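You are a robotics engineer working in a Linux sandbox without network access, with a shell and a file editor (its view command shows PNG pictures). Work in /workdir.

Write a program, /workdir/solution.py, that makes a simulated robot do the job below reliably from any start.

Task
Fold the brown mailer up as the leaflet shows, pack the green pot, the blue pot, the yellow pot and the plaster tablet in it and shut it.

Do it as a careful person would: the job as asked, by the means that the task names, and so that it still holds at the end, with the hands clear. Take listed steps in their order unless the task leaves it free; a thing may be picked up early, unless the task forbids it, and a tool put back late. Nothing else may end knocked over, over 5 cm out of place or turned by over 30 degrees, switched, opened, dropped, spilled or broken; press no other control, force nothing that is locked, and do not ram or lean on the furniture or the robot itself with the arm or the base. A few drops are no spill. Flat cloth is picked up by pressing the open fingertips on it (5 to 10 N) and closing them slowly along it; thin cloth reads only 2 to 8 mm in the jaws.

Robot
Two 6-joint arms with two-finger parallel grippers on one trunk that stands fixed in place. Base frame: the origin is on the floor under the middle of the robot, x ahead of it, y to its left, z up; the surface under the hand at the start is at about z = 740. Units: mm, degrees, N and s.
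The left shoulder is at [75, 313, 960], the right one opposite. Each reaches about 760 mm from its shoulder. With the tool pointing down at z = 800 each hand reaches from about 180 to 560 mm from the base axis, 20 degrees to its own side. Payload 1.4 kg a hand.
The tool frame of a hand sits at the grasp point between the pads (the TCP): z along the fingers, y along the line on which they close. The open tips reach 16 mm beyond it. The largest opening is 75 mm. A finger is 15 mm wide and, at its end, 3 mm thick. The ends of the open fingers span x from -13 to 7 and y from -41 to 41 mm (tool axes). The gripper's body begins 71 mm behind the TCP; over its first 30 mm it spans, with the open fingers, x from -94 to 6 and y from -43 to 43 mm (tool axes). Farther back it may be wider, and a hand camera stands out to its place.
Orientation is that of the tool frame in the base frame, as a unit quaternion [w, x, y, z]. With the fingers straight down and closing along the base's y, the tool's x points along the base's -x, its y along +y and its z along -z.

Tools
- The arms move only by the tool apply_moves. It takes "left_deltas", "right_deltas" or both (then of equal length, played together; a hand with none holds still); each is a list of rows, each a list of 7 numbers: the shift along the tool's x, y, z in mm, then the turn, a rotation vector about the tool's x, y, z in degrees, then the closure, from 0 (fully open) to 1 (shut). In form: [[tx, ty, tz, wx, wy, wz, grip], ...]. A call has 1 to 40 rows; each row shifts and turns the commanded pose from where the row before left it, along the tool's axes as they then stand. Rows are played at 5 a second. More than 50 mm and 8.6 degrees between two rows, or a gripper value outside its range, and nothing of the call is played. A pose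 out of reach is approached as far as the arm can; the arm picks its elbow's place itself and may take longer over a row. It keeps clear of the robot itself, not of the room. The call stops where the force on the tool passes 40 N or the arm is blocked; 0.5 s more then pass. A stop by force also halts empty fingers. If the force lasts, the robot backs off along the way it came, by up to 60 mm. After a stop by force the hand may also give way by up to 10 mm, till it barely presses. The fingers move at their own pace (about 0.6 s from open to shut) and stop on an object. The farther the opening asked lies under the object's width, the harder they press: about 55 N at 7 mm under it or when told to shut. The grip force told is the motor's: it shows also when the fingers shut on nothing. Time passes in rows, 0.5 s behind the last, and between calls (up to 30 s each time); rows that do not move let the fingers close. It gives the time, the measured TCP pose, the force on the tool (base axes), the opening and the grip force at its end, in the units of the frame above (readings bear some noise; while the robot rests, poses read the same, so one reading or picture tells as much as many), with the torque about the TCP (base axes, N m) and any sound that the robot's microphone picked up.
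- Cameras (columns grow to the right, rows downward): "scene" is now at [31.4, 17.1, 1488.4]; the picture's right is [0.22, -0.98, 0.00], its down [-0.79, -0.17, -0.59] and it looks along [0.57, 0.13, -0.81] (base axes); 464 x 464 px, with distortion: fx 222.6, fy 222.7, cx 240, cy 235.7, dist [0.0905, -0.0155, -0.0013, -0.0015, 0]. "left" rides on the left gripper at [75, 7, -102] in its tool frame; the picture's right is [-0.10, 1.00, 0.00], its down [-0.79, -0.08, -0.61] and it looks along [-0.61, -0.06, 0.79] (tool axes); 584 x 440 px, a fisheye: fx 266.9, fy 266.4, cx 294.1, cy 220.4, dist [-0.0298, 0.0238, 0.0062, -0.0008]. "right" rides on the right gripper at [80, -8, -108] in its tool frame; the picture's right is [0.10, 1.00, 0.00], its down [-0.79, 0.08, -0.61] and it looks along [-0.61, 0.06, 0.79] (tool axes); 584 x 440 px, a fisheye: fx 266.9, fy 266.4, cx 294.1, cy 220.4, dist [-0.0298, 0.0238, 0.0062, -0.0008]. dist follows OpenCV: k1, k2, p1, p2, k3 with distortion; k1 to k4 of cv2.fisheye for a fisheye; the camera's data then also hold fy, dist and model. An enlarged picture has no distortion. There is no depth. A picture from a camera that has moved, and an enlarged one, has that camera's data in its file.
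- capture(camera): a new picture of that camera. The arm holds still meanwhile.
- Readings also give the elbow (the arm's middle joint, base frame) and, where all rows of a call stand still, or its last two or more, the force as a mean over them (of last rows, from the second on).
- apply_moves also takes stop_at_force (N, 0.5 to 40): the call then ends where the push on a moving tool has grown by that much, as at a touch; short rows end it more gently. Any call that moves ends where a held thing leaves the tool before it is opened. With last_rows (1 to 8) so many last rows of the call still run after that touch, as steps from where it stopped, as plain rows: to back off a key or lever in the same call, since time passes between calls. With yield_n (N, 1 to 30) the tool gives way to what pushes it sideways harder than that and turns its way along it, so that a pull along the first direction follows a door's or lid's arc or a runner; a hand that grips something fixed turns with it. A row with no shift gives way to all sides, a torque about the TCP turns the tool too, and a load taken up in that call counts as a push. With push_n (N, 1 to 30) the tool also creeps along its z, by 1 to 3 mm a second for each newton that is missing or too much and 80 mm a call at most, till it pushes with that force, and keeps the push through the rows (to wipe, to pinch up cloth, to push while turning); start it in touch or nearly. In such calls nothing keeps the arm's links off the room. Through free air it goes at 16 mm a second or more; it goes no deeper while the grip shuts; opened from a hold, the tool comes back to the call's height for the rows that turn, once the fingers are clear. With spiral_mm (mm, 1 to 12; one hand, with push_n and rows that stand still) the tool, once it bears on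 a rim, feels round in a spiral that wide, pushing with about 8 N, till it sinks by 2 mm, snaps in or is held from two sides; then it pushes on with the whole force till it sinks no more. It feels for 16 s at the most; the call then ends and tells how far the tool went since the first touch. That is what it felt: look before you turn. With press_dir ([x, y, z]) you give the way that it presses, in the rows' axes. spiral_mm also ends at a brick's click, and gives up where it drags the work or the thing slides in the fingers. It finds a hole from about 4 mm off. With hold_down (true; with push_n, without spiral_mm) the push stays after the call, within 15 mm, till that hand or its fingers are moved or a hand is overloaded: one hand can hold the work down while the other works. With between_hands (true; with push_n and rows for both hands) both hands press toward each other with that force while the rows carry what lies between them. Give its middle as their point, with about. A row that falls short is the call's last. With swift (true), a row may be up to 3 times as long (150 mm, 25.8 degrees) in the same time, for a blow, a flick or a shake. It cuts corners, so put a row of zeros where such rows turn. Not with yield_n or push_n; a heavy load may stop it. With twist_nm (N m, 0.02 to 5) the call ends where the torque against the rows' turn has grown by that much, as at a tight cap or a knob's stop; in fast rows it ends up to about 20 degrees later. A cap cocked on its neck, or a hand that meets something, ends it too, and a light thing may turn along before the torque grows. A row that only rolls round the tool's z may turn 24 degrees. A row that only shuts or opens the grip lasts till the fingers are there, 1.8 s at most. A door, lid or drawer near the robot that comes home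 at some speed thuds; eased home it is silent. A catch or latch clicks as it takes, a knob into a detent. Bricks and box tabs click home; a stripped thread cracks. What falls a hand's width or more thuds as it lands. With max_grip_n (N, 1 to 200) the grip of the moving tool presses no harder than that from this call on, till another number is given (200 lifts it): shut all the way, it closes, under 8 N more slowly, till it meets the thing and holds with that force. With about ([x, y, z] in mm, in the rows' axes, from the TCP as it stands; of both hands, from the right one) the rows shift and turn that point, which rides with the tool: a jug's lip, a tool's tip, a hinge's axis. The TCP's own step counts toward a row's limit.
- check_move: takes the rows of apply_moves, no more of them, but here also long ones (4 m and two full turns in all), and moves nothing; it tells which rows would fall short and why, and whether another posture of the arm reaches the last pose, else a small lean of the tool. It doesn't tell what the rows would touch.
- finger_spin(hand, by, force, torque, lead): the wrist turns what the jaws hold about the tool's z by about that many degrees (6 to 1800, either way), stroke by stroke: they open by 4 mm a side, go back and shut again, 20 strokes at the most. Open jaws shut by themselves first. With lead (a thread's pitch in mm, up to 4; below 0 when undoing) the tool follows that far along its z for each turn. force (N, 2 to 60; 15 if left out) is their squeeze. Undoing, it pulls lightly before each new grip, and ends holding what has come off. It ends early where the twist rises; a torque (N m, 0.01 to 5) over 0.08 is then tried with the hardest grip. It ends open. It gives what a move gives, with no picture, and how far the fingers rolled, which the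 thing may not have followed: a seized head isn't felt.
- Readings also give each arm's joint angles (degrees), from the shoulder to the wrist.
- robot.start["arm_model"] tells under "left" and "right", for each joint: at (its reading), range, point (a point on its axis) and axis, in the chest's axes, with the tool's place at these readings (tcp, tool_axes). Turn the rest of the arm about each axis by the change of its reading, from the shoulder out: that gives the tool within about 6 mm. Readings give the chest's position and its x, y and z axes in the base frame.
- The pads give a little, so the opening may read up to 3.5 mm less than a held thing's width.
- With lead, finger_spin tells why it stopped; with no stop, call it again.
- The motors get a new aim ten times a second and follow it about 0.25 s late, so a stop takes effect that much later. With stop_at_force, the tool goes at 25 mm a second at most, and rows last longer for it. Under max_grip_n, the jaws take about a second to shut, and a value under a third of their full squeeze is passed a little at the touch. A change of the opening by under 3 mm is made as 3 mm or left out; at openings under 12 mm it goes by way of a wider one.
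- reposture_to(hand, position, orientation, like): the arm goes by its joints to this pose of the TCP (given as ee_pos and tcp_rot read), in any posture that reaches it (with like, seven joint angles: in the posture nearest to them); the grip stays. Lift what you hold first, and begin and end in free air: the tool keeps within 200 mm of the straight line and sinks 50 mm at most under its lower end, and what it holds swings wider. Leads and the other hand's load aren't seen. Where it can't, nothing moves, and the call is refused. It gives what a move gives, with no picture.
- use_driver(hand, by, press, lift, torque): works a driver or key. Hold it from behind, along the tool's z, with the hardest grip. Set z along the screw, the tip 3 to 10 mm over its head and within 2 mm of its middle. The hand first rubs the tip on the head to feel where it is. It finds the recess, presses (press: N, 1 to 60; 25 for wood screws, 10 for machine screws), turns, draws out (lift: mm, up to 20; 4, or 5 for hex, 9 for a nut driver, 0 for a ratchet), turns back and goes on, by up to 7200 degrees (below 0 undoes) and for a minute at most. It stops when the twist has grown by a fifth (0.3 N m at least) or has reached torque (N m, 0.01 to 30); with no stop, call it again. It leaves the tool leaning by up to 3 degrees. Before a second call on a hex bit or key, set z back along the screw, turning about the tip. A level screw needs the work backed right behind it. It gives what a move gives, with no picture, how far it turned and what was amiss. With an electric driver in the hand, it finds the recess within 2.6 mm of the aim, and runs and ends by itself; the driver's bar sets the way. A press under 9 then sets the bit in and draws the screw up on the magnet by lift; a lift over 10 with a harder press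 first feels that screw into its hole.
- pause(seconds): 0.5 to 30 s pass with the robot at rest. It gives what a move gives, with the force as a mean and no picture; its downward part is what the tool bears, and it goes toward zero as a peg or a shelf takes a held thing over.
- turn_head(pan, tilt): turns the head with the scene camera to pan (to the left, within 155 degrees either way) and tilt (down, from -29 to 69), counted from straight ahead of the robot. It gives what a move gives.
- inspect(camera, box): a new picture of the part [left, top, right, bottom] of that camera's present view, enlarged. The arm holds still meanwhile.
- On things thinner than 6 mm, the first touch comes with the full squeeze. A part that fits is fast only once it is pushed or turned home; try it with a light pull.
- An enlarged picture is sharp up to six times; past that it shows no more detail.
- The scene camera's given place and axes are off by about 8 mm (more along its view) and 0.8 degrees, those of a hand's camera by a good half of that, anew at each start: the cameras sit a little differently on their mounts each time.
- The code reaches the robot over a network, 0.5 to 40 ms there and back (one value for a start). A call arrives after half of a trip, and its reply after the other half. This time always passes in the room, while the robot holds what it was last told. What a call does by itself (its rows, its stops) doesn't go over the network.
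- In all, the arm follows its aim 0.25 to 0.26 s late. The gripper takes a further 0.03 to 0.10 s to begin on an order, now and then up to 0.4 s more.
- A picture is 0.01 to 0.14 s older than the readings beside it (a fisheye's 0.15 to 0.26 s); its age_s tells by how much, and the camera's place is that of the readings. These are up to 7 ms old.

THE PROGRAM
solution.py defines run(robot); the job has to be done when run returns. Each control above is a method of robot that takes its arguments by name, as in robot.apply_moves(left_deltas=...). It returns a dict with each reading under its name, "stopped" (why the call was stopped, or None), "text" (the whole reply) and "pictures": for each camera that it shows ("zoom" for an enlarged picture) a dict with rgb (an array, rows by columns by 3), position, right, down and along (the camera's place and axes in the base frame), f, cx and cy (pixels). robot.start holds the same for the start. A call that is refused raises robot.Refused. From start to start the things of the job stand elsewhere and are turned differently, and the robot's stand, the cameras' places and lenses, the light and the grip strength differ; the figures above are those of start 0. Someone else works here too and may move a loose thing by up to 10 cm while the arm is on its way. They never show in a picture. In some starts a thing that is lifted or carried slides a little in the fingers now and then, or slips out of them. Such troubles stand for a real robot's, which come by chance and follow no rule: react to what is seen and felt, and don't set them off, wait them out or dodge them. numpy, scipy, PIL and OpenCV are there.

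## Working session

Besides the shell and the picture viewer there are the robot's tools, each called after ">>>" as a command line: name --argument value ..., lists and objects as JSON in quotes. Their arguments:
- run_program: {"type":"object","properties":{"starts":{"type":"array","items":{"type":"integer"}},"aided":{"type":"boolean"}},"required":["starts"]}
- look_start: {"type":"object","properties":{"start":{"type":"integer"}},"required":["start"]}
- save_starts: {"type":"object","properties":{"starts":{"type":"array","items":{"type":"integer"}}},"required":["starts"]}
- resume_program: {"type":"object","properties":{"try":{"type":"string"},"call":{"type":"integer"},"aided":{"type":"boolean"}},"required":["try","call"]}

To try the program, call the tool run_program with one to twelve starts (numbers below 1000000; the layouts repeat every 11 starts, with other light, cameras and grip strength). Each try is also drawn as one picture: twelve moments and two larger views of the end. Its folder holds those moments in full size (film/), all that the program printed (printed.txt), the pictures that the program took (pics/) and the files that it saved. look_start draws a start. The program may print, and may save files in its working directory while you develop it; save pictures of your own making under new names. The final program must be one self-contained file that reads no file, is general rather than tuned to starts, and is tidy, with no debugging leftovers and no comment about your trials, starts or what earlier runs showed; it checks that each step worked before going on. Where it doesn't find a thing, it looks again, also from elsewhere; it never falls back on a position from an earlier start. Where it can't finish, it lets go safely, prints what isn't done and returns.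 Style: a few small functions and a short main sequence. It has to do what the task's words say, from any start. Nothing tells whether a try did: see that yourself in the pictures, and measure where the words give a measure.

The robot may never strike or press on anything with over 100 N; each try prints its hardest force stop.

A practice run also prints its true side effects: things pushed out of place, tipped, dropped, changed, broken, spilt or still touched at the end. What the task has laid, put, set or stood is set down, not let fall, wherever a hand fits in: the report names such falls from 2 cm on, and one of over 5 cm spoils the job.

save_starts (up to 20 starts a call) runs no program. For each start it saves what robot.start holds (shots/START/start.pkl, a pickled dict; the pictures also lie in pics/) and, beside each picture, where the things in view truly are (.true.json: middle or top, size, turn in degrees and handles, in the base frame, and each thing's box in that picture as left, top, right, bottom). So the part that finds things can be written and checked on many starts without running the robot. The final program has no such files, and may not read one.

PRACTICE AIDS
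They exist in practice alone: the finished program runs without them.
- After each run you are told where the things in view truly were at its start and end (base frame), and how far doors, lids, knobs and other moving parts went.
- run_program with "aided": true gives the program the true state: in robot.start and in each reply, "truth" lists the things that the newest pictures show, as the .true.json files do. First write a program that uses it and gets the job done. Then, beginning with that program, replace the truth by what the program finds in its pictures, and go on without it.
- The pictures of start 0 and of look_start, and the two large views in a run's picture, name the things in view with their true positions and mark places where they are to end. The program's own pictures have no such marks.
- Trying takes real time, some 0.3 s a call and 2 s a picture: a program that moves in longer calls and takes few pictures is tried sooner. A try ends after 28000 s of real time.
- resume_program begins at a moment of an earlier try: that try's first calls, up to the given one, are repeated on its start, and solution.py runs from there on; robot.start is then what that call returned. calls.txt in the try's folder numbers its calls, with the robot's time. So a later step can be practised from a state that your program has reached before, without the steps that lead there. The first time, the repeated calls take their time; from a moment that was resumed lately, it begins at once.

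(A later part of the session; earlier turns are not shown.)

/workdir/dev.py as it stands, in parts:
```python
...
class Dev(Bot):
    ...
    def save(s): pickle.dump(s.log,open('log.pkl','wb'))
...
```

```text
truly, at the start (base frame, mm): brown mailer middle [400.0, -27.0, 741.0], turned -118.0 degrees; green pot middle [348.0, 265.0, 754.0], turned 46.0 degrees; brown mailer inside top [404.0, -28.0, 743.0], turned -118.0 degrees; blue pot middle [561.0, 302.0, 754.0], turned 134.0 degrees; yellow pot middle [297.0, -377.0, 754.0], turned 50.0 degrees; plaster tablet middle [426.0, -240.0, 750.0], turned -130.0 degrees; brown mailer left front ear middle [392.0, 115.0, 741.0], turned to -0.0 degrees (shut 90.0, open 0.0); brown mailer right inner wall middle [313.0, -191.0, 741.0], turned to 0.0 degrees (shut 90.0, open 0.0); brown mailer right wall top middle [326.0, -166.0, 741.0], turned to 0.0 degrees (shut 90.0, open 0.0); brown mailer right outer wall middle [340.0, -140.0, 741.0], turned to -0.0 degrees (shut 90.0, open 0.0); brown mailer right back ear middle [408.0, -168.0, 741.0], turned to 0.0 degrees (shut 90.0, open 0.0); brown mailer left wall top middle [474.0, 113.0, 741.0], turned to 0.0 degrees (shut 90.0, open 0.0); brown mailer left outer wall middle [461.0, 87.0, 741.0], turned to -0.0 degrees (shut 90.0, open 0.0); brown mailer left inner wall middle [487.0, 138.0, 741.0], turned to 0.0 degrees (shut 90.0, open 0.0); brown mailer right front ear middle [279.0, -99.0, 741.0], turned to -0.0 degrees (shut 90.0, open 0.0); brown mailer front wall middle [334.0, 8.0, 741.0], turned to 0.0 degrees (shut 90.0, open 0.0)
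truly, at the end (base frame, mm): brown mailer middle [400.0, -8.0, 741.0], turned -92.0 degrees; green pot middle [404.0, -65.0, 757.0], turned -32.0 degrees; brown mailer inside top [404.0, -8.0, 743.0], turned -92.0 degrees; blue pot middle [401.0, -29.0, 757.0], turned 39.0 degrees; yellow pot middle [402.0, 7.0, 757.0], turned -162.0 degrees; plaster tablet middle [407.0, 43.0, 753.0], turned -3.0 degrees; tall blue weir middle [450.0, -450.0, 784.0], turned -90.0 degrees; low green weir middle [450.0, -410.0, 774.0], turned -90.0 degrees; middle yellow weir middle [450.0, -490.0, 779.0], turned -90.0 degrees; trap lid middle [338.0, -645.0, 753.0], turned -90.0 degrees; brown mailer right wall top middle [397.0, -108.0, 793.0], turned to 86.8 degrees (shut 90.0, open 0.0); brown mailer right front ear middle [368.0, -107.0, 766.0], turned to 89.4 degrees (shut 90.0, open 0.0); brown mailer right outer wall middle [396.0, -111.0, 767.0], turned to 89.4 degrees (shut 90.0, open 0.0); brown mailer left wall top middle [403.0, 92.0, 793.0], turned to 84.7 degrees (shut 90.0, open 0.0); brown mailer right inner wall middle [397.0, -104.0, 768.0], turned to 92.3 degrees (shut 90.0, open 0.0); brown mailer right lid wing middle [397.0, -97.0, 772.0], turned to 97.9 degrees (shut 90.0, open 0.0)
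truly, parts that move: brown mailer left front ear turns from 90 (shut) to 0 (open) degrees: -0 at the start, -0 to 172 on the way, 89.4 at the end; brown mailer right inner wall turns from 90 (shut) to 0 (open) degrees: 0 at the start, 0 to 106.8 on the way, 92.3 at the end; brown mailer right wall top turns from 90 (shut) to 0 (open) degrees: 0 at the start, 0 to 97.7 on the way, 86.8 at the end; brown mailer right outer wall turns from 90 (shut) to 0 (open) degrees: -0 at the start, -0 to 90.9 on the way, 89.4 at the end; brown mailer right back ear turns from 90 (shut) to 0 (open) degrees: 0 at the start, 0 to 172 on the way, 89.4 at the end; brown mailer left wall top turns from 90 (shut) to 0 (open) degrees: 0 at the start, 0 to 98.1 on the way, 84.7 at the end; brown mailer left outer wall turns from 90 (shut) to 0 (open) degrees: -0 at the start, -1.7 to 90.8 on the way, 89.5 at the end; brown mailer left inner wall turns from 90 (shut) to 0 (open) degrees: 0 at the start, 0 to 105.1 on the way, 94.4 at the end
The mailer is folded, packed and shut.

start 128: the program ran to its end; ended at 795 s after 543 calls; force stops 0; side effects: none; picture: runs/111_start128/film.png
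truly, at the start (base frame, mm): brown mailer middle [482.0, 59.0, 741.0], turned 135.0 degrees; green pot middle [510.0, 243.0, 754.0], turned 5.0 degrees; brown mailer inside top [479.0, 56.0, 743.0], turned 135.0 degrees; blue pot middle [626.0, 227.0, 754.0], turned -115.0 degrees; yellow pot middle [387.0, -287.0, 754.0], turned 50.0 degrees; plaster tablet middle [547.0, -275.0, 750.0], turned -179.0 degrees; brown mailer tuck flap middle [329.0, -95.0, 741.0], turned to -0.0 degrees (shut 90.0, open 0.0); brown mailer left lid wing middle [456.0, -123.0, 741.0], turned to 0.0 degrees (shut 90.0, open 0.0); brown mailer lid middle [378.0, -46.0, 741.0], turned to -0.0 degrees (shut 90.0, open 0.0); brown mailer left back ear middle [516.0, -78.0, 741.0], turned to 0.0 degrees (shut 90.0, open 0.0); brown mailer back wall middle [429.0, 6.0, 741.0], turned to -0.0 degrees (shut 90.0, open 0.0); brown mailer right lid wing middle [299.0, 31.0, 741.0], turned to 0.0 degrees (shut 90.0, open 0.0); brown mailer left outer wall middle [574.0, -31.0, 741.0], turned to -0.0 degrees (shut 90.0, open 0.0); brown mailer left wall top middle [594.0, -52.0, 741.0], turned to -0.0 degrees (shut 90.0, open 0.0); brown mailer right back ear middle [344.0, 92.0, 741.0], turned to 0.0 degrees (shut 90.0, open 0.0); brown mailer left inner wall middle [614.0, -71.0, 741.0], turned to 0.0 degrees (shut 90.0, open 0.0)
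truly, at the end (base frame, mm): brown mailer middle [401.0, -46.0, 741.0], turned -91.0 degrees; green pot middle [405.0, -105.0, 757.0], turned -78.0 degrees; brown mailer inside top [405.0, -46.0, 743.0], turned -91.0 degrees; blue pot middle [403.0, -69.0, 757.0], turned 169.0 degrees; yellow pot middle [404.0, -33.0, 757.0], turned 139.0 degrees; plaster tablet middle [404.0, 2.0, 753.0], turned 178.0 degrees; low green weir middle [550.0, -460.0, 774.0], turned -90.0 degrees; brown mailer right wall top middle [399.0, -147.0, 793.0], turned to 87.7 degrees (shut 90.0, open 0.0); tall blue weir middle [550.0, -500.0, 784.0], turned -90.0 degrees; brown mailer right front ear middle [371.0, -146.0, 766.0], turned to 89.4 degrees (shut 90.0, open 0.0); brown mailer right outer wall middle [399.0, -150.0, 767.0], turned to 89.4 degrees (shut 90.0, open 0.0); brown mailer right inner wall middle [399.0, -143.0, 768.0], turned to 91.5 degrees (shut 90.0, open 0.0); middle yellow weir middle [550.0, -540.0, 779.0], turned -90.0 degrees; brown mailer right lid wing middle [400.0, -136.0, 772.0], turned to 97.6 degrees (shut 90.0, open 0.0); brown mailer left wall top middle [402.0, 54.0, 793.0], turned to 78.8 degrees (shut 90.0, open 0.0); trap lid middle [438.0, -695.0, 753.0], turned -90.0 degrees
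truly, parts that move: brown mailer tuck flap turns from 90 (shut) to 0 (open) degrees: -0 at the start, -2.7 to 124.1 on the way, 88.1 at the end; brown mailer left lid wing turns from 90 (shut) to 0 (open) degrees: 0 at the start, -0.3 to 168.5 on the way, 99.5 at the end; brown mailer lid turns from 90 (shut) to 0 (open) degrees: -0 at the start, -1.3 to 91.4 on the way, 91.3 at the end; brown mailer left back ear turns from 90 (shut) to 0 (open) degrees: 0 at the start, -5.6 to 172 on the way, 89.4 at the end; brown mailer back wall turns from 90 (shut) to 0 (open) degrees: -0 at the start, -0.1 to 140.2 on the way, 91.4 at the end; brown mailer right lid wing turns from 90 (shut) to 0 (open) degrees: 0 at the start, -0.2 to 169.2 on the way, 97.6 at the end; brown mailer left outer wall turns from 90 (shut) to 0 (open) degrees: -0 at the start, -1.9 to 90.8 on the way, 89.6 at the end; brown mailer left wall top turns from 90 (shut) to 0 (open) degrees: -0 at the start, -0 to 98.4 on the way, 78.8 at the end
The mailer is folded, packed and shut.

start 129: the program ran to its end; ended at 765 s after 474 calls; force stops 0; side effects: none; picture: runs/111_start129/film.png
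truly, at the start (base frame, mm): brown mailer middle [362.0, 94.0, 741.0], turned -127.0 degrees; green pot middle [274.0, 293.0, 754.0], turned 148.0 degrees; brown mailer inside top [365.0, 92.0, 743.0], turned -127.0 degrees; blue pot middle [394.0, 297.0, 754.0], turned 88.0 degrees; yellow pot middle [589.0, -264.0, 754.0], turned 10.0 degrees; plaster tablet middle [337.0, -213.0, 750.0], turned 156.0 degrees; brown mailer right back ear middle [348.0, -47.0, 741.0], turned to 0.0 degrees (shut 90.0, open 0.0); brown mailer right inner wall middle [251.0, -55.0, 741.0], turned to 0.0 degrees (shut 90.0, open 0.0); brown mailer right wall top middle [267.0, -33.0, 741.0], turned to 0.0 degrees (shut 90.0, open 0.0); brown mailer right outer wall middle [285.0, -9.0, 741.0], turned to -0.0 degrees (shut 90.0, open 0.0); brown mailer right lid wing middle [415.0, -83.0, 741.0], turned to 0.0 degrees (shut 90.0, open 0.0); brown mailer front wall middle [302.0, 138.0, 741.0], turned to 0.0 degrees (shut 90.0, open 0.0); brown mailer right front ear middle [231.0, 41.0, 741.0], turned to -0.0 degrees (shut 90.0, open 0.0); brown mailer left front ear middle [375.0, 235.0, 741.0], turned to -0.0 degrees (shut 90.0, open 0.0); brown mailer back wall middle [422.0, 50.0, 741.0], turned to -0.0 degrees (shut 90.0, open 0.0); brown mailer lid middle [480.0, 6.0, 741.0], turned to -0.0 degrees (shut 90.0, open 0.0)
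truly, at the end (base frame, mm): brown mailer middle [394.0, 23.0, 741.0], turned -98.0 degrees; green pot middle [391.0, -36.0, 757.0], turned -28.0 degrees; brown mailer inside top [398.0, 23.0, 743.0], turned -98.0 degrees; blue pot middle [394.0, 1.0, 757.0], turned -12.0 degrees; yellow pot middle [400.0, 37.0, 757.0], turned 88.0 degrees; plaster tablet middle [403.0, 72.0, 753.0], turned 171.0 degrees; tall blue weir middle [450.0, -400.0, 784.0], turned -90.0 degrees; middle yellow weir middle [450.0, -440.0, 779.0], turned -90.0 degrees; low green weir middle [450.0, -360.0, 774.0], turned -90.0 degrees; trap lid middle [338.0, -595.0, 753.0], turned -90.0 degrees; brown mailer left wall top middle [407.0, 122.0, 793.0], turned to 80.7 degrees (shut 90.0, open 0.0); brown mailer left front ear middle [379.0, 126.0, 766.0], turned to 89.4 degrees (shut 90.0, open 0.0); brown mailer left outer wall middle [408.0, 126.0, 767.0], turned to 89.5 degrees (shut 90.0, open 0.0); brown mailer left inner wall middle [407.0, 119.0, 769.0], turned to 98.3 degrees (shut 90.0, open 0.0); brown mailer left lid wing middle [406.0, 111.0, 772.0], turned to 100.5 degrees (shut 90.0, open 0.0); trap tank middle [520.0, -609.0, 792.0], turned -90.0 degrees
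truly, parts that move: brown mailer right back ear turns from 90 (shut) to 0 (open) degrees: 0 at the start, 0 to 172 on the way, 89.4 at the end; brown mailer right inner wall turns from 90 (shut) to 0 (open) degrees: 0 at the start, 0 to 108.6 on the way, 94.6 at the end; brown mailer right wall top turns from 90 (shut) to 0 (open) degrees: 0 at the start, 0 to 97.7 on the way, 84.6 at the end; brown mailer right outer wall turns from 90 (shut) to 0 (open) degrees: -0 at the start, -0 to 90.9 on the way, 89.5 at the end; brown mailer right lid wing turns from 90 (shut) to 0 (open) degrees: 0 at the start, 0 to 167.7 on the way, 95.9 at the end; brown mailer front wall turns from 90 (shut) to 0 (open) degrees: 0 at the start, 0 to 90.2 on the way, 89 at the end; brown mailer right front ear turns from 90 (shut) to 0 (open) degrees: -0 at the start, -0 to 172 on the way, 89.4 at the end; brown mailer left front ear turns from 90 (shut) to 0 (open) degrees: -0 at the start, -0 to 172 on the way, 89.4 at the end
The mailer is folded, packed and shut.

start 130: the program ran to its end; ended at 715 s after 444 calls; force stops 0; side effects: none; picture: runs/111_start130/film.png
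truly, at the start (base frame, mm): brown mailer middle [374.0, 130.0, 741.0], turned -73.0 degrees; green pot middle [276.0, 379.0, 754.0], turned 16.0 degrees; brown mailer inside top [378.0, 131.0, 743.0], turned -73.0 degrees; blue pot middle [415.0, 406.0, 754.0], turned 127.0 degrees; yellow pot middle [312.0, -233.0, 754.0], turned 88.0 degrees; plaster tablet middle [337.0, -110.0, 750.0], turned -118.0 degrees; brown mailer right front ear middle [339.0, -7.0, 741.0], turned to -0.0 degrees (shut 90.0, open 0.0); brown mailer left inner wall middle [321.0, 308.0, 741.0], turned to 0.0 degrees (shut 90.0, open 0.0); brown mailer left wall top middle [329.0, 281.0, 741.0], turned to 0.0 degrees (shut 90.0, open 0.0); brown mailer left outer wall middle [337.0, 254.0, 741.0], turned to -0.0 degrees (shut 90.0, open 0.0); brown mailer front wall middle [303.0, 109.0, 741.0], turned to 0.0 degrees (shut 90.0, open 0.0); brown mailer right outer wall middle [411.0, 7.0, 741.0], turned to -0.0 degrees (shut 90.0, open 0.0); brown mailer left front ear middle [269.0, 225.0, 741.0], turned to -0.0 degrees (shut 90.0, open 0.0); brown mailer right wall top middle [419.0, -21.0, 741.0], turned to 0.0 degrees (shut 90.0, open 0.0); brown mailer left back ear middle [409.0, 267.0, 741.0], turned to 0.0 degrees (shut 90.0, open 0.0); brown mailer right inner wall middle [427.0, -48.0, 741.0], turned to 0.0 degrees (shut 90.0, open 0.0)
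truly, at the end (base frame, mm): brown mailer middle [404.0, 28.0, 741.0], turned -96.0 degrees; green pot middle [401.0, -28.0, 757.0], turned -144.0 degrees; brown mailer inside top [408.0, 28.0, 743.0], turned -96.0 degrees; blue pot middle [409.0, 7.0, 757.0], turned 16.0 degrees; yellow pot middle [406.0, 44.0, 757.0], turned 108.0 degrees; plaster tablet middle [413.0, 80.0, 753.0], turned -6.0 degrees; middle yellow weir middle [450.0, -390.0, 779.0], turned -90.0 degrees; tall blue weir middle [450.0, -350.0, 784.0], turned -90.0 degrees; trap lid middle [338.0, -545.0, 753.0], turned -90.0 degrees; low green weir middle [450.0, -310.0, 774.0], turned -90.0 degrees; brown mailer left wall top middle [415.0, 128.0, 793.0], turned to 87.1 degrees (shut 90.0, open 0.0); brown mailer left front ear middle [387.0, 131.0, 766.0], turned to 89.4 degrees (shut 90.0, open 0.0); brown mailer left outer wall middle [416.0, 131.0, 767.0], turned to 89.4 degrees (shut 90.0, open 0.0); trap tank middle [520.0, -558.0, 792.0], turned -90.0 degrees; brown mailer left inner wall middle [415.0, 124.0, 768.0], turned to 92.0 degrees (shut 90.0, open 0.0); brown mailer left lid wing middle [415.0, 116.0, 772.0], turned to 100.7 degrees (shut 90.0, open 0.0)
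truly, parts that move: brown mailer right front ear turns from 90 (shut) to 0 (open) degrees: -0 at the start, -0.7 to 172 on the way, 89.4 at the end; brown mailer left inner wall turns from 90 (shut) to 0 (open) degrees: 0 at the start, 0 to 105.8 on the way, 92 at the end; brown mailer left wall top turns from 90 (shut) to 0 (open) degrees: 0 at the start, 0 to 98.2 on the way, 87.1 at the end; brown mailer left outer wall turns from 90 (shut) to 0 (open) degrees: -0 at the start, -1.9 to 90.8 on the way, 89.4 at the end; brown mailer front wall turns from 90 (shut) to 0 (open) degrees: 0 at the start, 0 to 90.3 on the way, 89 at the end; brown mailer right outer wall turns from 90 (shut) to 0 (open) degrees: -0 at the start, -0 to 91.4 on the way, 89.5 at the end; brown mailer left front ear turns from 90 (shut) to 0 (open) degrees: -0 at the start, -0 to 172 on the way, 89.4 at the end; brown mailer right wall top turns from 90 (shut) to 0 (open) degrees: 0 at the start, 0 to 97.1 on the way, 83.3 at the end
The mailer is folded, packed and shut.

start 131: the program ran to its end; ended at 952 s after 630 calls; force stops 0; side effects: none; picture: runs/111_start131/film.png
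truly, at the start (base frame, mm): brown mailer middle [557.0, -10.0, 741.0], turned 61.0 degrees; green pot middle [452.0, 253.0, 754.0], turned 21.0 degrees; brown mailer inside top [553.0, -8.0, 743.0], turned 61.0 degrees; blue pot middle [337.0, 216.0, 754.0], turned 168.0 degrees; yellow pot middle [463.0, -281.0, 754.0], turned 83.0 degrees; plaster tablet middle [375.0, -225.0, 750.0], turned -108.0 degrees; brown mailer tuck flap middle [367.0, 95.0, 741.0], turned to -0.0 degrees (shut 90.0, open 0.0); brown mailer lid middle [428.0, 61.0, 741.0], turned to -0.0 degrees (shut 90.0, open 0.0); brown mailer left inner wall middle [466.0, -173.0, 741.0], turned to 0.0 degrees (shut 90.0, open 0.0); brown mailer left wall top middle [480.0, -148.0, 741.0], turned to 0.0 degrees (shut 90.0, open 0.0); brown mailer left back ear middle [434.0, -80.0, 741.0], turned to 0.0 degrees (shut 90.0, open 0.0); brown mailer left lid wing middle [374.0, -35.0, 741.0], turned to 0.0 degrees (shut 90.0, open 0.0); brown mailer left outer wall middle [494.0, -123.0, 741.0], turned to -0.0 degrees (shut 90.0, open 0.0); brown mailer right lid wing middle [481.0, 158.0, 741.0], turned to 0.0 degrees (shut 90.0, open 0.0); brown mailer back wall middle [492.0, 26.0, 741.0], turned to -0.0 degrees (shut 90.0, open 0.0); brown mailer left front ear middle [562.0, -152.0, 741.0], turned to -0.0 degrees (shut 90.0, open 0.0)
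truly, at the end (base frame, mm): brown mailer middle [403.0, -46.0, 741.0], turned -94.0 degrees; green pot middle [402.0, -103.0, 757.0], turned -57.0 degrees; brown mailer inside top [407.0, -46.0, 743.0], turned -94.0 degrees; blue pot middle [405.0, -67.0, 757.0], turned 94.0 degrees; yellow pot middle [405.0, -29.0, 757.0], turned 164.0 degrees; plaster tablet middle [409.0, 9.0, 753.0], turned -6.0 degrees; low green weir middle [500.0, -460.0, 774.0], turned -90.0 degrees; tall blue weir middle [500.0, -500.0, 784.0], turned -90.0 degrees; middle yellow weir middle [500.0, -540.0, 779.0], turned -90.0 degrees; brown mailer right wall top middle [396.0, -146.0, 793.0], turned to 84.6 degrees (shut 90.0, open 0.0); brown mailer right front ear middle [368.0, -144.0, 766.0], turned to 89.4 degrees (shut 90.0, open 0.0); brown mailer right outer wall middle [396.0, -149.0, 767.0], turned to 89.5 degrees (shut 90.0, open 0.0); brown mailer right inner wall middle [396.0, -142.0, 768.0], turned to 94.5 degrees (shut 90.0, open 0.0); brown mailer right lid wing middle [397.0, -135.0, 772.0], turned to 97.3 degrees (shut 90.0, open 0.0); trap lid middle [388.0, -695.0, 753.0], turned -90.0 degrees; brown mailer left wall top middle [409.0, 54.0, 793.0], turned to 82.4 degrees (shut 90.0, open 0.0)
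truly, parts that move: brown mailer tuck flap turns from 90 (shut) to 0 (open) degrees: -0 at the start, -0.6 to 124.4 on the way, 88.2 at the end; brown mailer lid turns from 90 (shut) to 0 (open) degrees: -0 at the start, -1.3 to 91.3 on the way, 91.3 at the end; brown mailer left inner wall turns from 90 (shut) to 0 (open) degrees: 0 at the start, 0 to 113 on the way, 96.8 at the end; brown mailer left wall top turns from 90 (shut) to 0 (open) degrees: 0 at the start, 0 to 98.3 on the way, 82.4 at the end; brown mailer left back ear turns from 90 (shut) to 0 (open) degrees: 0 at the start, -5.7 to 172 on the way, 89.5 at the end; brown mailer left lid wing turns from 90 (shut) to 0 (open) degrees: 0 at the start, -0.1 to 168.8 on the way, 99 at the end; brown mailer left outer wall turns from 90 (shut) to 0 (open) degrees: -0 at the start, -1.7 to 91.2 on the way, 89.5 at the end; brown mailer right lid wing turns from 90 (shut) to 0 (open) degrees: 0 at the start, 0 to 169.3 on the way, 97.3 at the end
rolling the left wall over: the left wall does not roll
packing the plaster tablet: stopped in row 5 (right hand): the held thing left the tool; the commanded pose is now the measured one
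The mailer is folded, packed and shut.
```

```bash
cd /workdir && ls runs/111_start121 runs/111_start121/film && for s in 121 122 123 124 125 126 127 128 129 130 131; do echo "== $s: clicks $(grep -o -i click runs/111_start$s/calls.txt | wc -l) thuds $(grep -o -i thud runs/111_start$s/calls.txt | wc -l)"; cat runs/111_start$s/printed.txt; done
```

```text
runs/111_start121:
calls.txt
film
film.png
pics
printed.txt
solution.py

runs/111_start121/film:
00_0s.png
01_34s.png
02_63s.png
03_84s.png
04_114s.png
05_166s.png
06_241s.png
07_345s.png
08_477s.png
09_563s.png
10_660s.png
11_737s.png
== 121: clicks 0 thuds 0
The mailer is folded, packed and shut.
== 122: clicks 0 thuds 0
shutting the lid: stopped in row 1 (left hand): the held thing left the tool; the commanded pose is now the measured one
The mailer is folded, packed and shut.
== 123: clicks 0 thuds 0
The mailer is folded, packed and shut.
== 124: clicks 0 thuds 0
The mailer is folded, packed and shut.
== 125: clicks 0 thuds 0
The mailer is folded, packed and shut.
== 126: clicks 0 thuds 0
The mailer is folded, packed and shut.
== 127: clicks 0 thuds 0
The mailer is folded, packed and shut.
== 128: clicks 0 thuds 0
The mailer is folded, packed and shut.
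== 129: clicks 0 thuds 0
The mailer is folded, packed and shut.
== 130: clicks 0 thuds 0
The mailer is folded, packed and shut.
== 131: clicks 0 thuds 0
rolling the left wall over: the left wall does not roll
packing the plaster tablet: stopped in row 5 (right hand): the held thing left the tool; the commanded pose is now the measured one
The mailer is folded, packed and shut.
```

View /workdir/runs/111_start131/film.png

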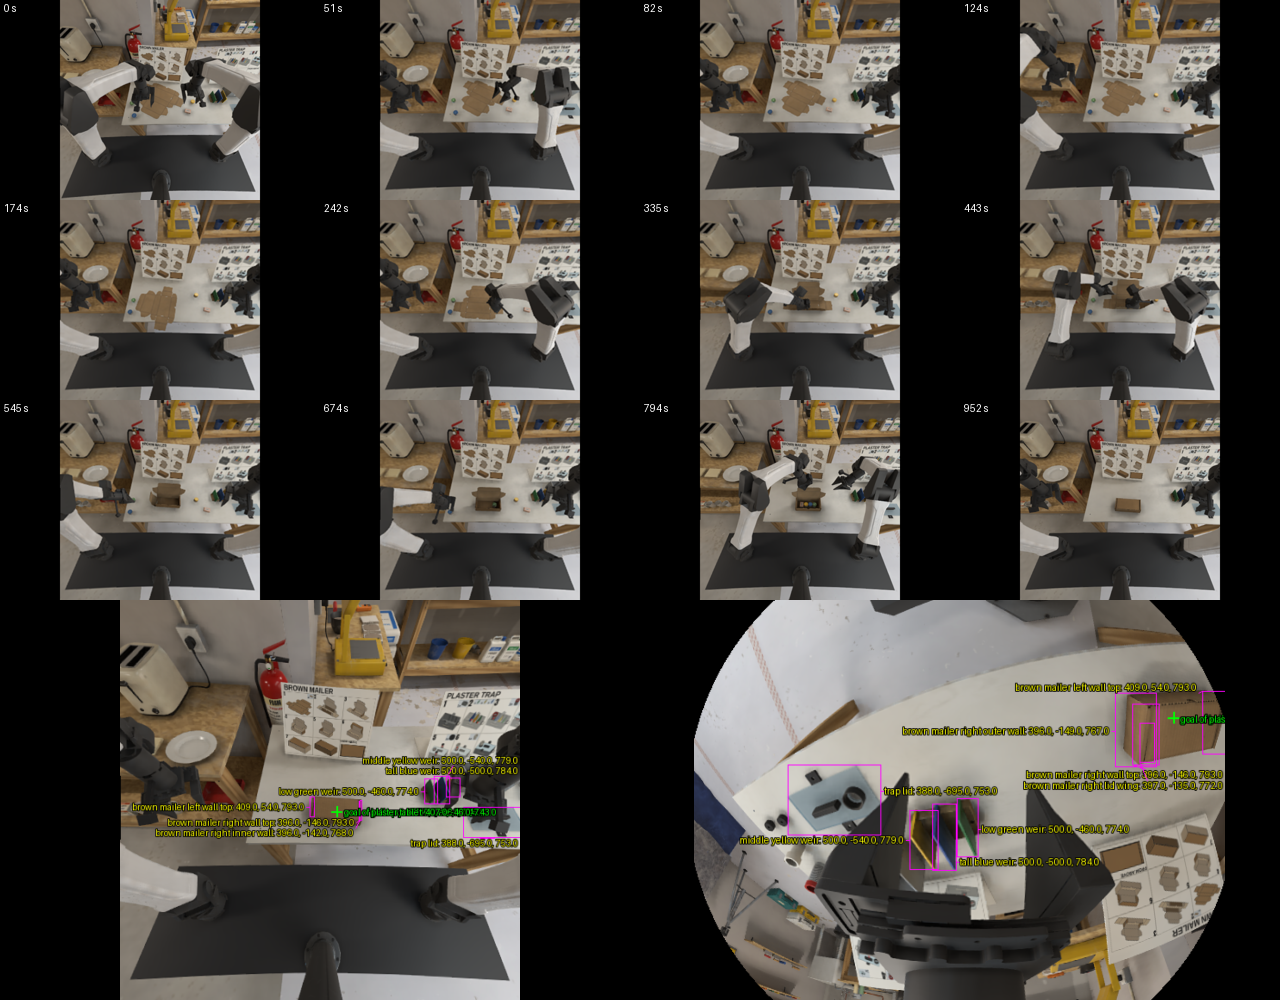

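View /workdir/runs/111_start122/film.png

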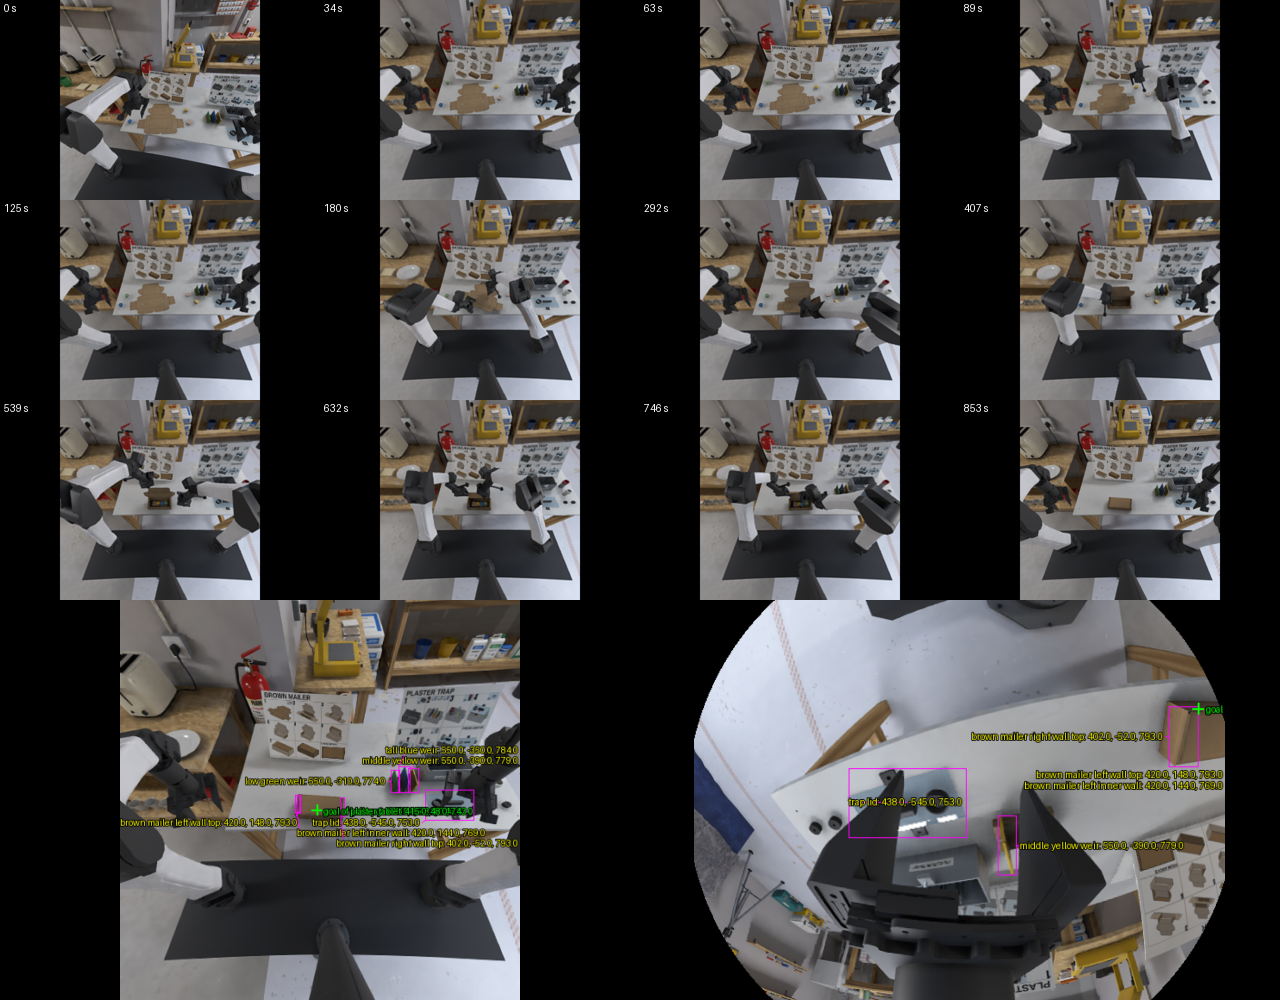

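```bash
cd /workdir && for s in 121 122 123 124 125 126 127 128 129 130 131; do ls runs/111_start$s/pics/*.png | tail -3 | tr '\n' ' '; echo; done; cat mont.py
```

```text
runs/111_start121/pics/507_right.png runs/111_start121/pics/508_zoom.png runs/111_start121/pics/509_right.png 
runs/111_start122/pics/574_right.png runs/111_start122/pics/575_zoom.png runs/111_start122/pics/576_right.png 
runs/111_start123/pics/479_right.png runs/111_start123/pics/480_zoom.png runs/111_start123/pics/481_right.png 
runs/111_start124/pics/668_right.png runs/111_start124/pics/669_zoom.png runs/111_start124/pics/670_right.png 
runs/111_start125/pics/500_right.png runs/111_start125/pics/501_zoom.png runs/111_start125/pics/502_right.png 
runs/111_start126/pics/481_right.png runs/111_start126/pics/482_zoom.png runs/111_start126/pics/483_right.png 
runs/111_start127/pics/487_right.png runs/111_start127/pics/488_zoom.png runs/111_start127/pics/489_right.png 
runs/111_start128/pics/589_right.png runs/111_start128/pics/590_zoom.png runs/111_start128/pics/591_right.png 
runs/111_start129/pics/520_right.png runs/111_start129/pics/521_zoom.png runs/111_start129/pics/522_right.png 
runs/111_start130/pics/488_right.png runs/111_start130/pics/489_zoom.png runs/111_start130/pics/490_right.png 
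runs/111_start131/pics/678_right.png runs/111_start131/pics/679_zoom.png runs/111_start131/pics/680_right.png 
import sys
from PIL import Image, ImageDraw
def mont(files,out,cols=3,scale=1.0):
    ims=[Image.open(f).convert('RGB') for f in files]
    ims=[i.resize((int(i.width*scale),int(i.height*scale)),Image.LANCZOS) for i in ims]
    w=max(i.width for i in ims);h=max(i.height for i in ims)
    rows=(len(ims)+cols-1)//cols
    W=Image.new('RGB',(w*cols,h*rows))
    for k,i in enumerate(ims):
        ImageDraw.Draw(i).text((3,3),files[k].split('/')[-1],fill=(255,255,0))
        W.paste(i,((k%cols)*w,(k//cols)*h))
    W.save(out)
if __name__=='__main__':
    mont(sys.argv[4:],sys.argv[1],int(sys.argv[2]),float(sys.argv[3]))
```

```bash
cd /workdir && python3 - <<'E'
import glob
from PIL import Image, ImageDraw
ims=[]
for s in range(121,132):
    f=sorted(glob.glob(f'runs/111_start{s}/pics/*_zoom.png'))[-1]
    i=Image.open(f).convert('RGB'); i=i.resize((400,int(400*i.height/i.width)),Image.LANCZOS)
    ImageDraw.Draw(i).text((4,4),str(s),fill=(255,0,0)); ims.append(i)
h=max(i.height for i in ims)
W=Image.new('RGB',(1600,3*h))
for k,i in enumerate(ims): W.paste(i,((k%4)*400,(k//4)*h))
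W.save('ends111.png'); print(W.size)
E
```

```text
(1600, 1200)
```

View /workdir/ends111.png

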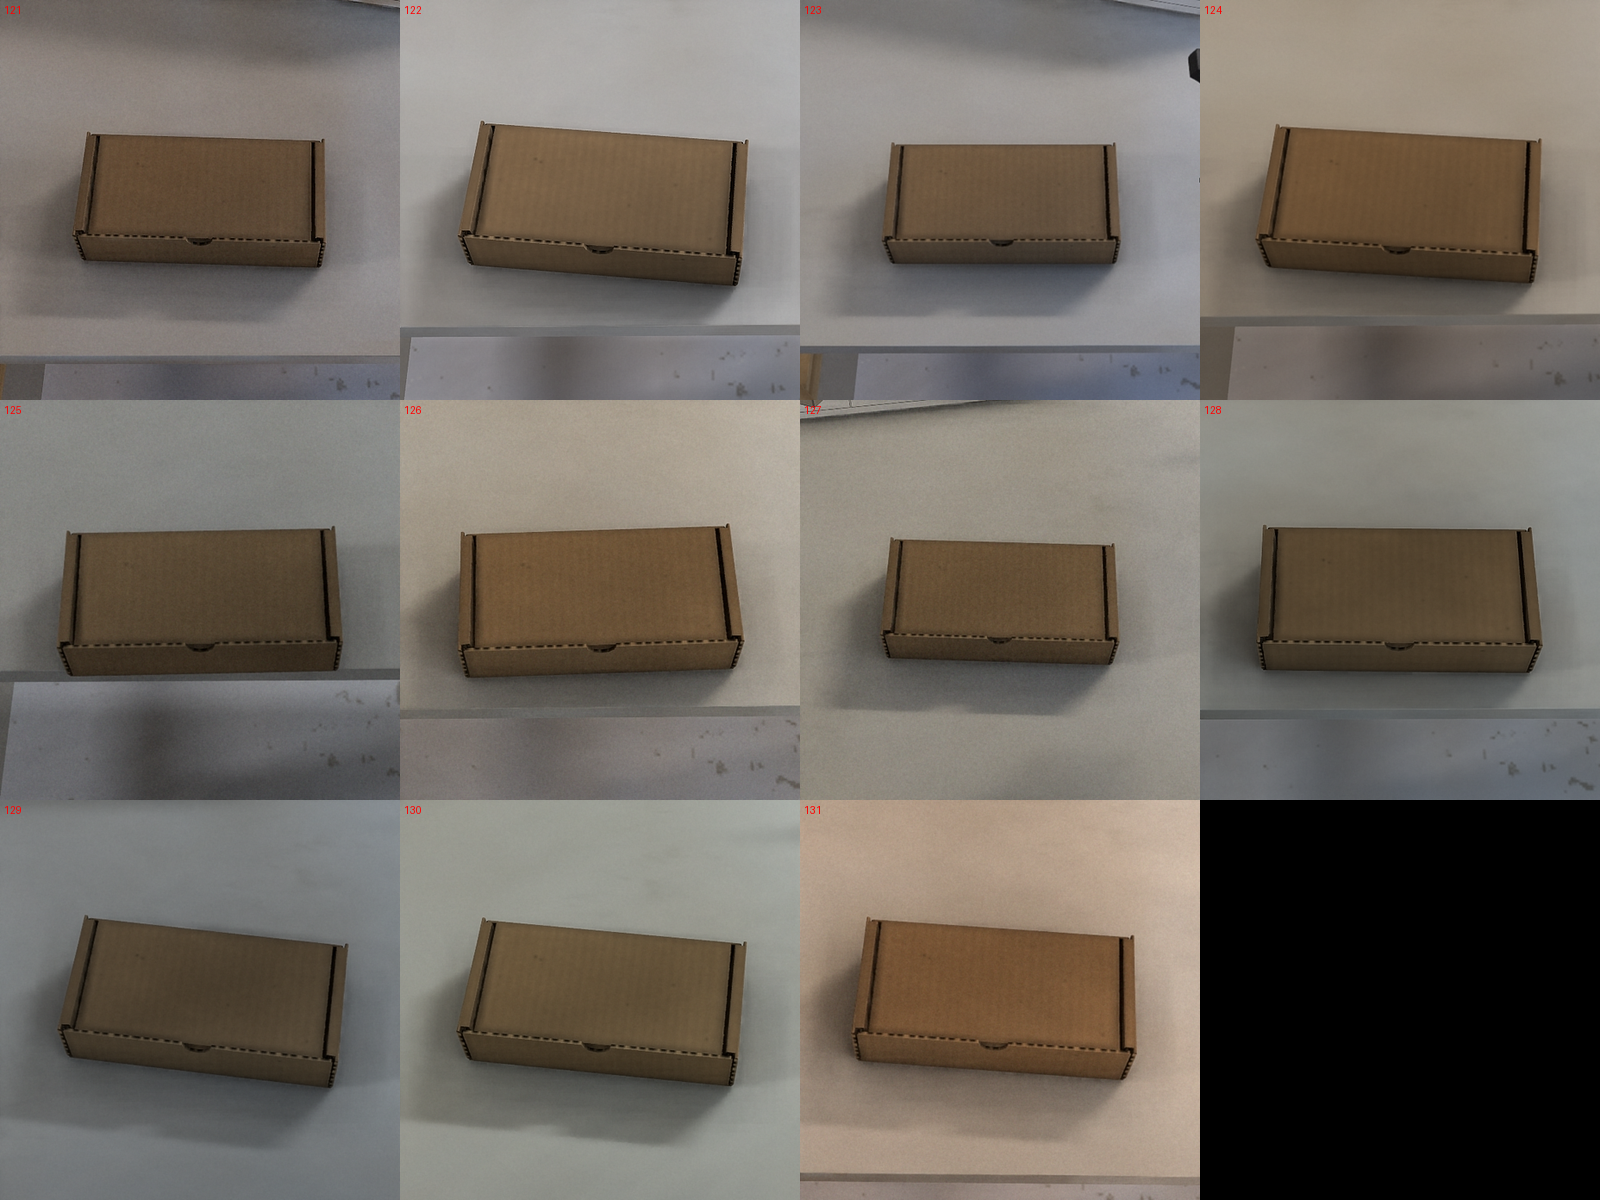

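```bash
cd /workdir && cmp solution.py runs/111_start131/solution.py && echo "same file as was tried"; grep -n -E "^\s*(import|from) " solution.py; echo ---; grep -n -i -E "open\(|imwrite|imread|pickle|\.save|truth|aided|debug|TODO|trial|start [0-9]|earlier run|sleep" solution.py; echo ---; grep -n "print(" solution.py; echo ---; tail -75 solution.py
```

```text
same file as was tried
6:import re
7:import time
8:from collections import namedtuple
9:from contextlib import suppress
10:from functools import partial
11:from itertools import accumulate, product
13:import cv2
14:import numpy as np
15:from scipy.optimize import least_squares
16:from scipy.spatial.distance import cdist
17:from scipy.spatial.transform import Rotation
---
846:        time.sleep(.3)
1736:def reopen(rig):
1774:        reopen(rig)
---
1814:        print(f'{what}: {trouble}')
1872:            print('Not done:', '; '.join(what for what, _, _ in STEPS[i:]))
1874:    print('The mailer is folded, packed and shut.')
---


def lower_mailer(rig):
    """Sets the mailer down if the holder has it lifted."""
    holder, rig.holder = rig.holder, None
    if holder and holder.hand.width() > 1 and holder.hand.pose().p[2] > TABLE + 60:
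        holder.go((45, 75, 0), (20, 85, 0), (0, 85, 5))


def succeeds(rig, what, action):
    try:
        action()
        return True
    except (Trouble, rig.robot.Refused) as trouble:
        print(f'{what}: {trouble}')
        return False


def make_safe(rig):
    """Sets down what the hands hold and takes them clear; if that fails, by a steeper way."""
    first, second = sorted(rig.hands.values(), key=lambda hand: any(user and user.hand is hand for user in (rig.holder, rig.load)))
    for hand in first, second:
        hand.slacken()
    for back in (80, 0, 40):
        actions = partial(first.withdraw, back), partial(put_back, rig), partial(lower_mailer, rig), partial(second.withdraw, back)
        if all([succeeds(rig, 'letting go', action) for action in actions]):
            return


def measure_anew(rig, hinges):
    """Measures hinges that a failed step may have moved: with the head, and with the hand on their side."""
    doubt = dict.fromkeys(hinges, (0, 125))
    rig.look(expect={name: min(rig.mailer.angles[name], rest) for name, rest in WALLS.items() if name in hinges}, doubt=doubt)
    for h, hand in rig.hands.items():
        if any(name.startswith(h) for name in hinges):
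            hand.travel(hand.at((265, -5, 85), side_tool(45, 25), 0, frame=work_places(rig)[1]))
            rig.look(hand, doubt=doubt)
            hand.home()


def attempt(rig, what, step, hinges):
    """Tries a step a few times."""
    def once():
        if rig.tries and hinges:
            measure_anew(rig, hinges)
        step(rig)

    for rig.tries in range(4):
        if succeeds(rig, what, once):
            return True
        make_safe(rig)
    return False


WALLS = {'back': 68, 'front': 46}     # as they spring back
STEPS = [('finding the mailer', survey, []),
         ('making room', clear_table, []),
         ('raising the front and back walls', raise_walls, [*WALLS]),
         ('folding the right ears in', partial(fold_ears, h=R), [*WALLS, 'right front ear', 'right back ear']),
         ('creasing the right wall', crease_side, [*WALLS, 'right outer']),
         ('folding the left ears in', partial(fold_ears, h=L), [*WALLS, 'left front ear', 'left back ear']),
         ('rolling the right wall over', roll_right, [*WALLS, 'right outer', 'right top', 'right inner']),
         ('rolling the left wall over', roll_left, ['left outer', 'left top', 'left inner']),
         *[(f'packing the {name}', partial(pack, name=name), ['lid']) for name in THINGS],
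         ('folding the right wing', partial(fold_wing, h=R), ['lid', 'flap', 'right wing']),
         ('shutting the lid', shut, ['lid', 'flap', 'right wing', 'left wing'])]


def run(robot):
    rig = Rig(robot)
    for i, step in enumerate(STEPS):
        if not attempt(rig, *step):
            print('Not done:', '; '.join(what for what, _, _ in STEPS[i:]))
            return
    print('The mailer is folded, packed and shut.')
```

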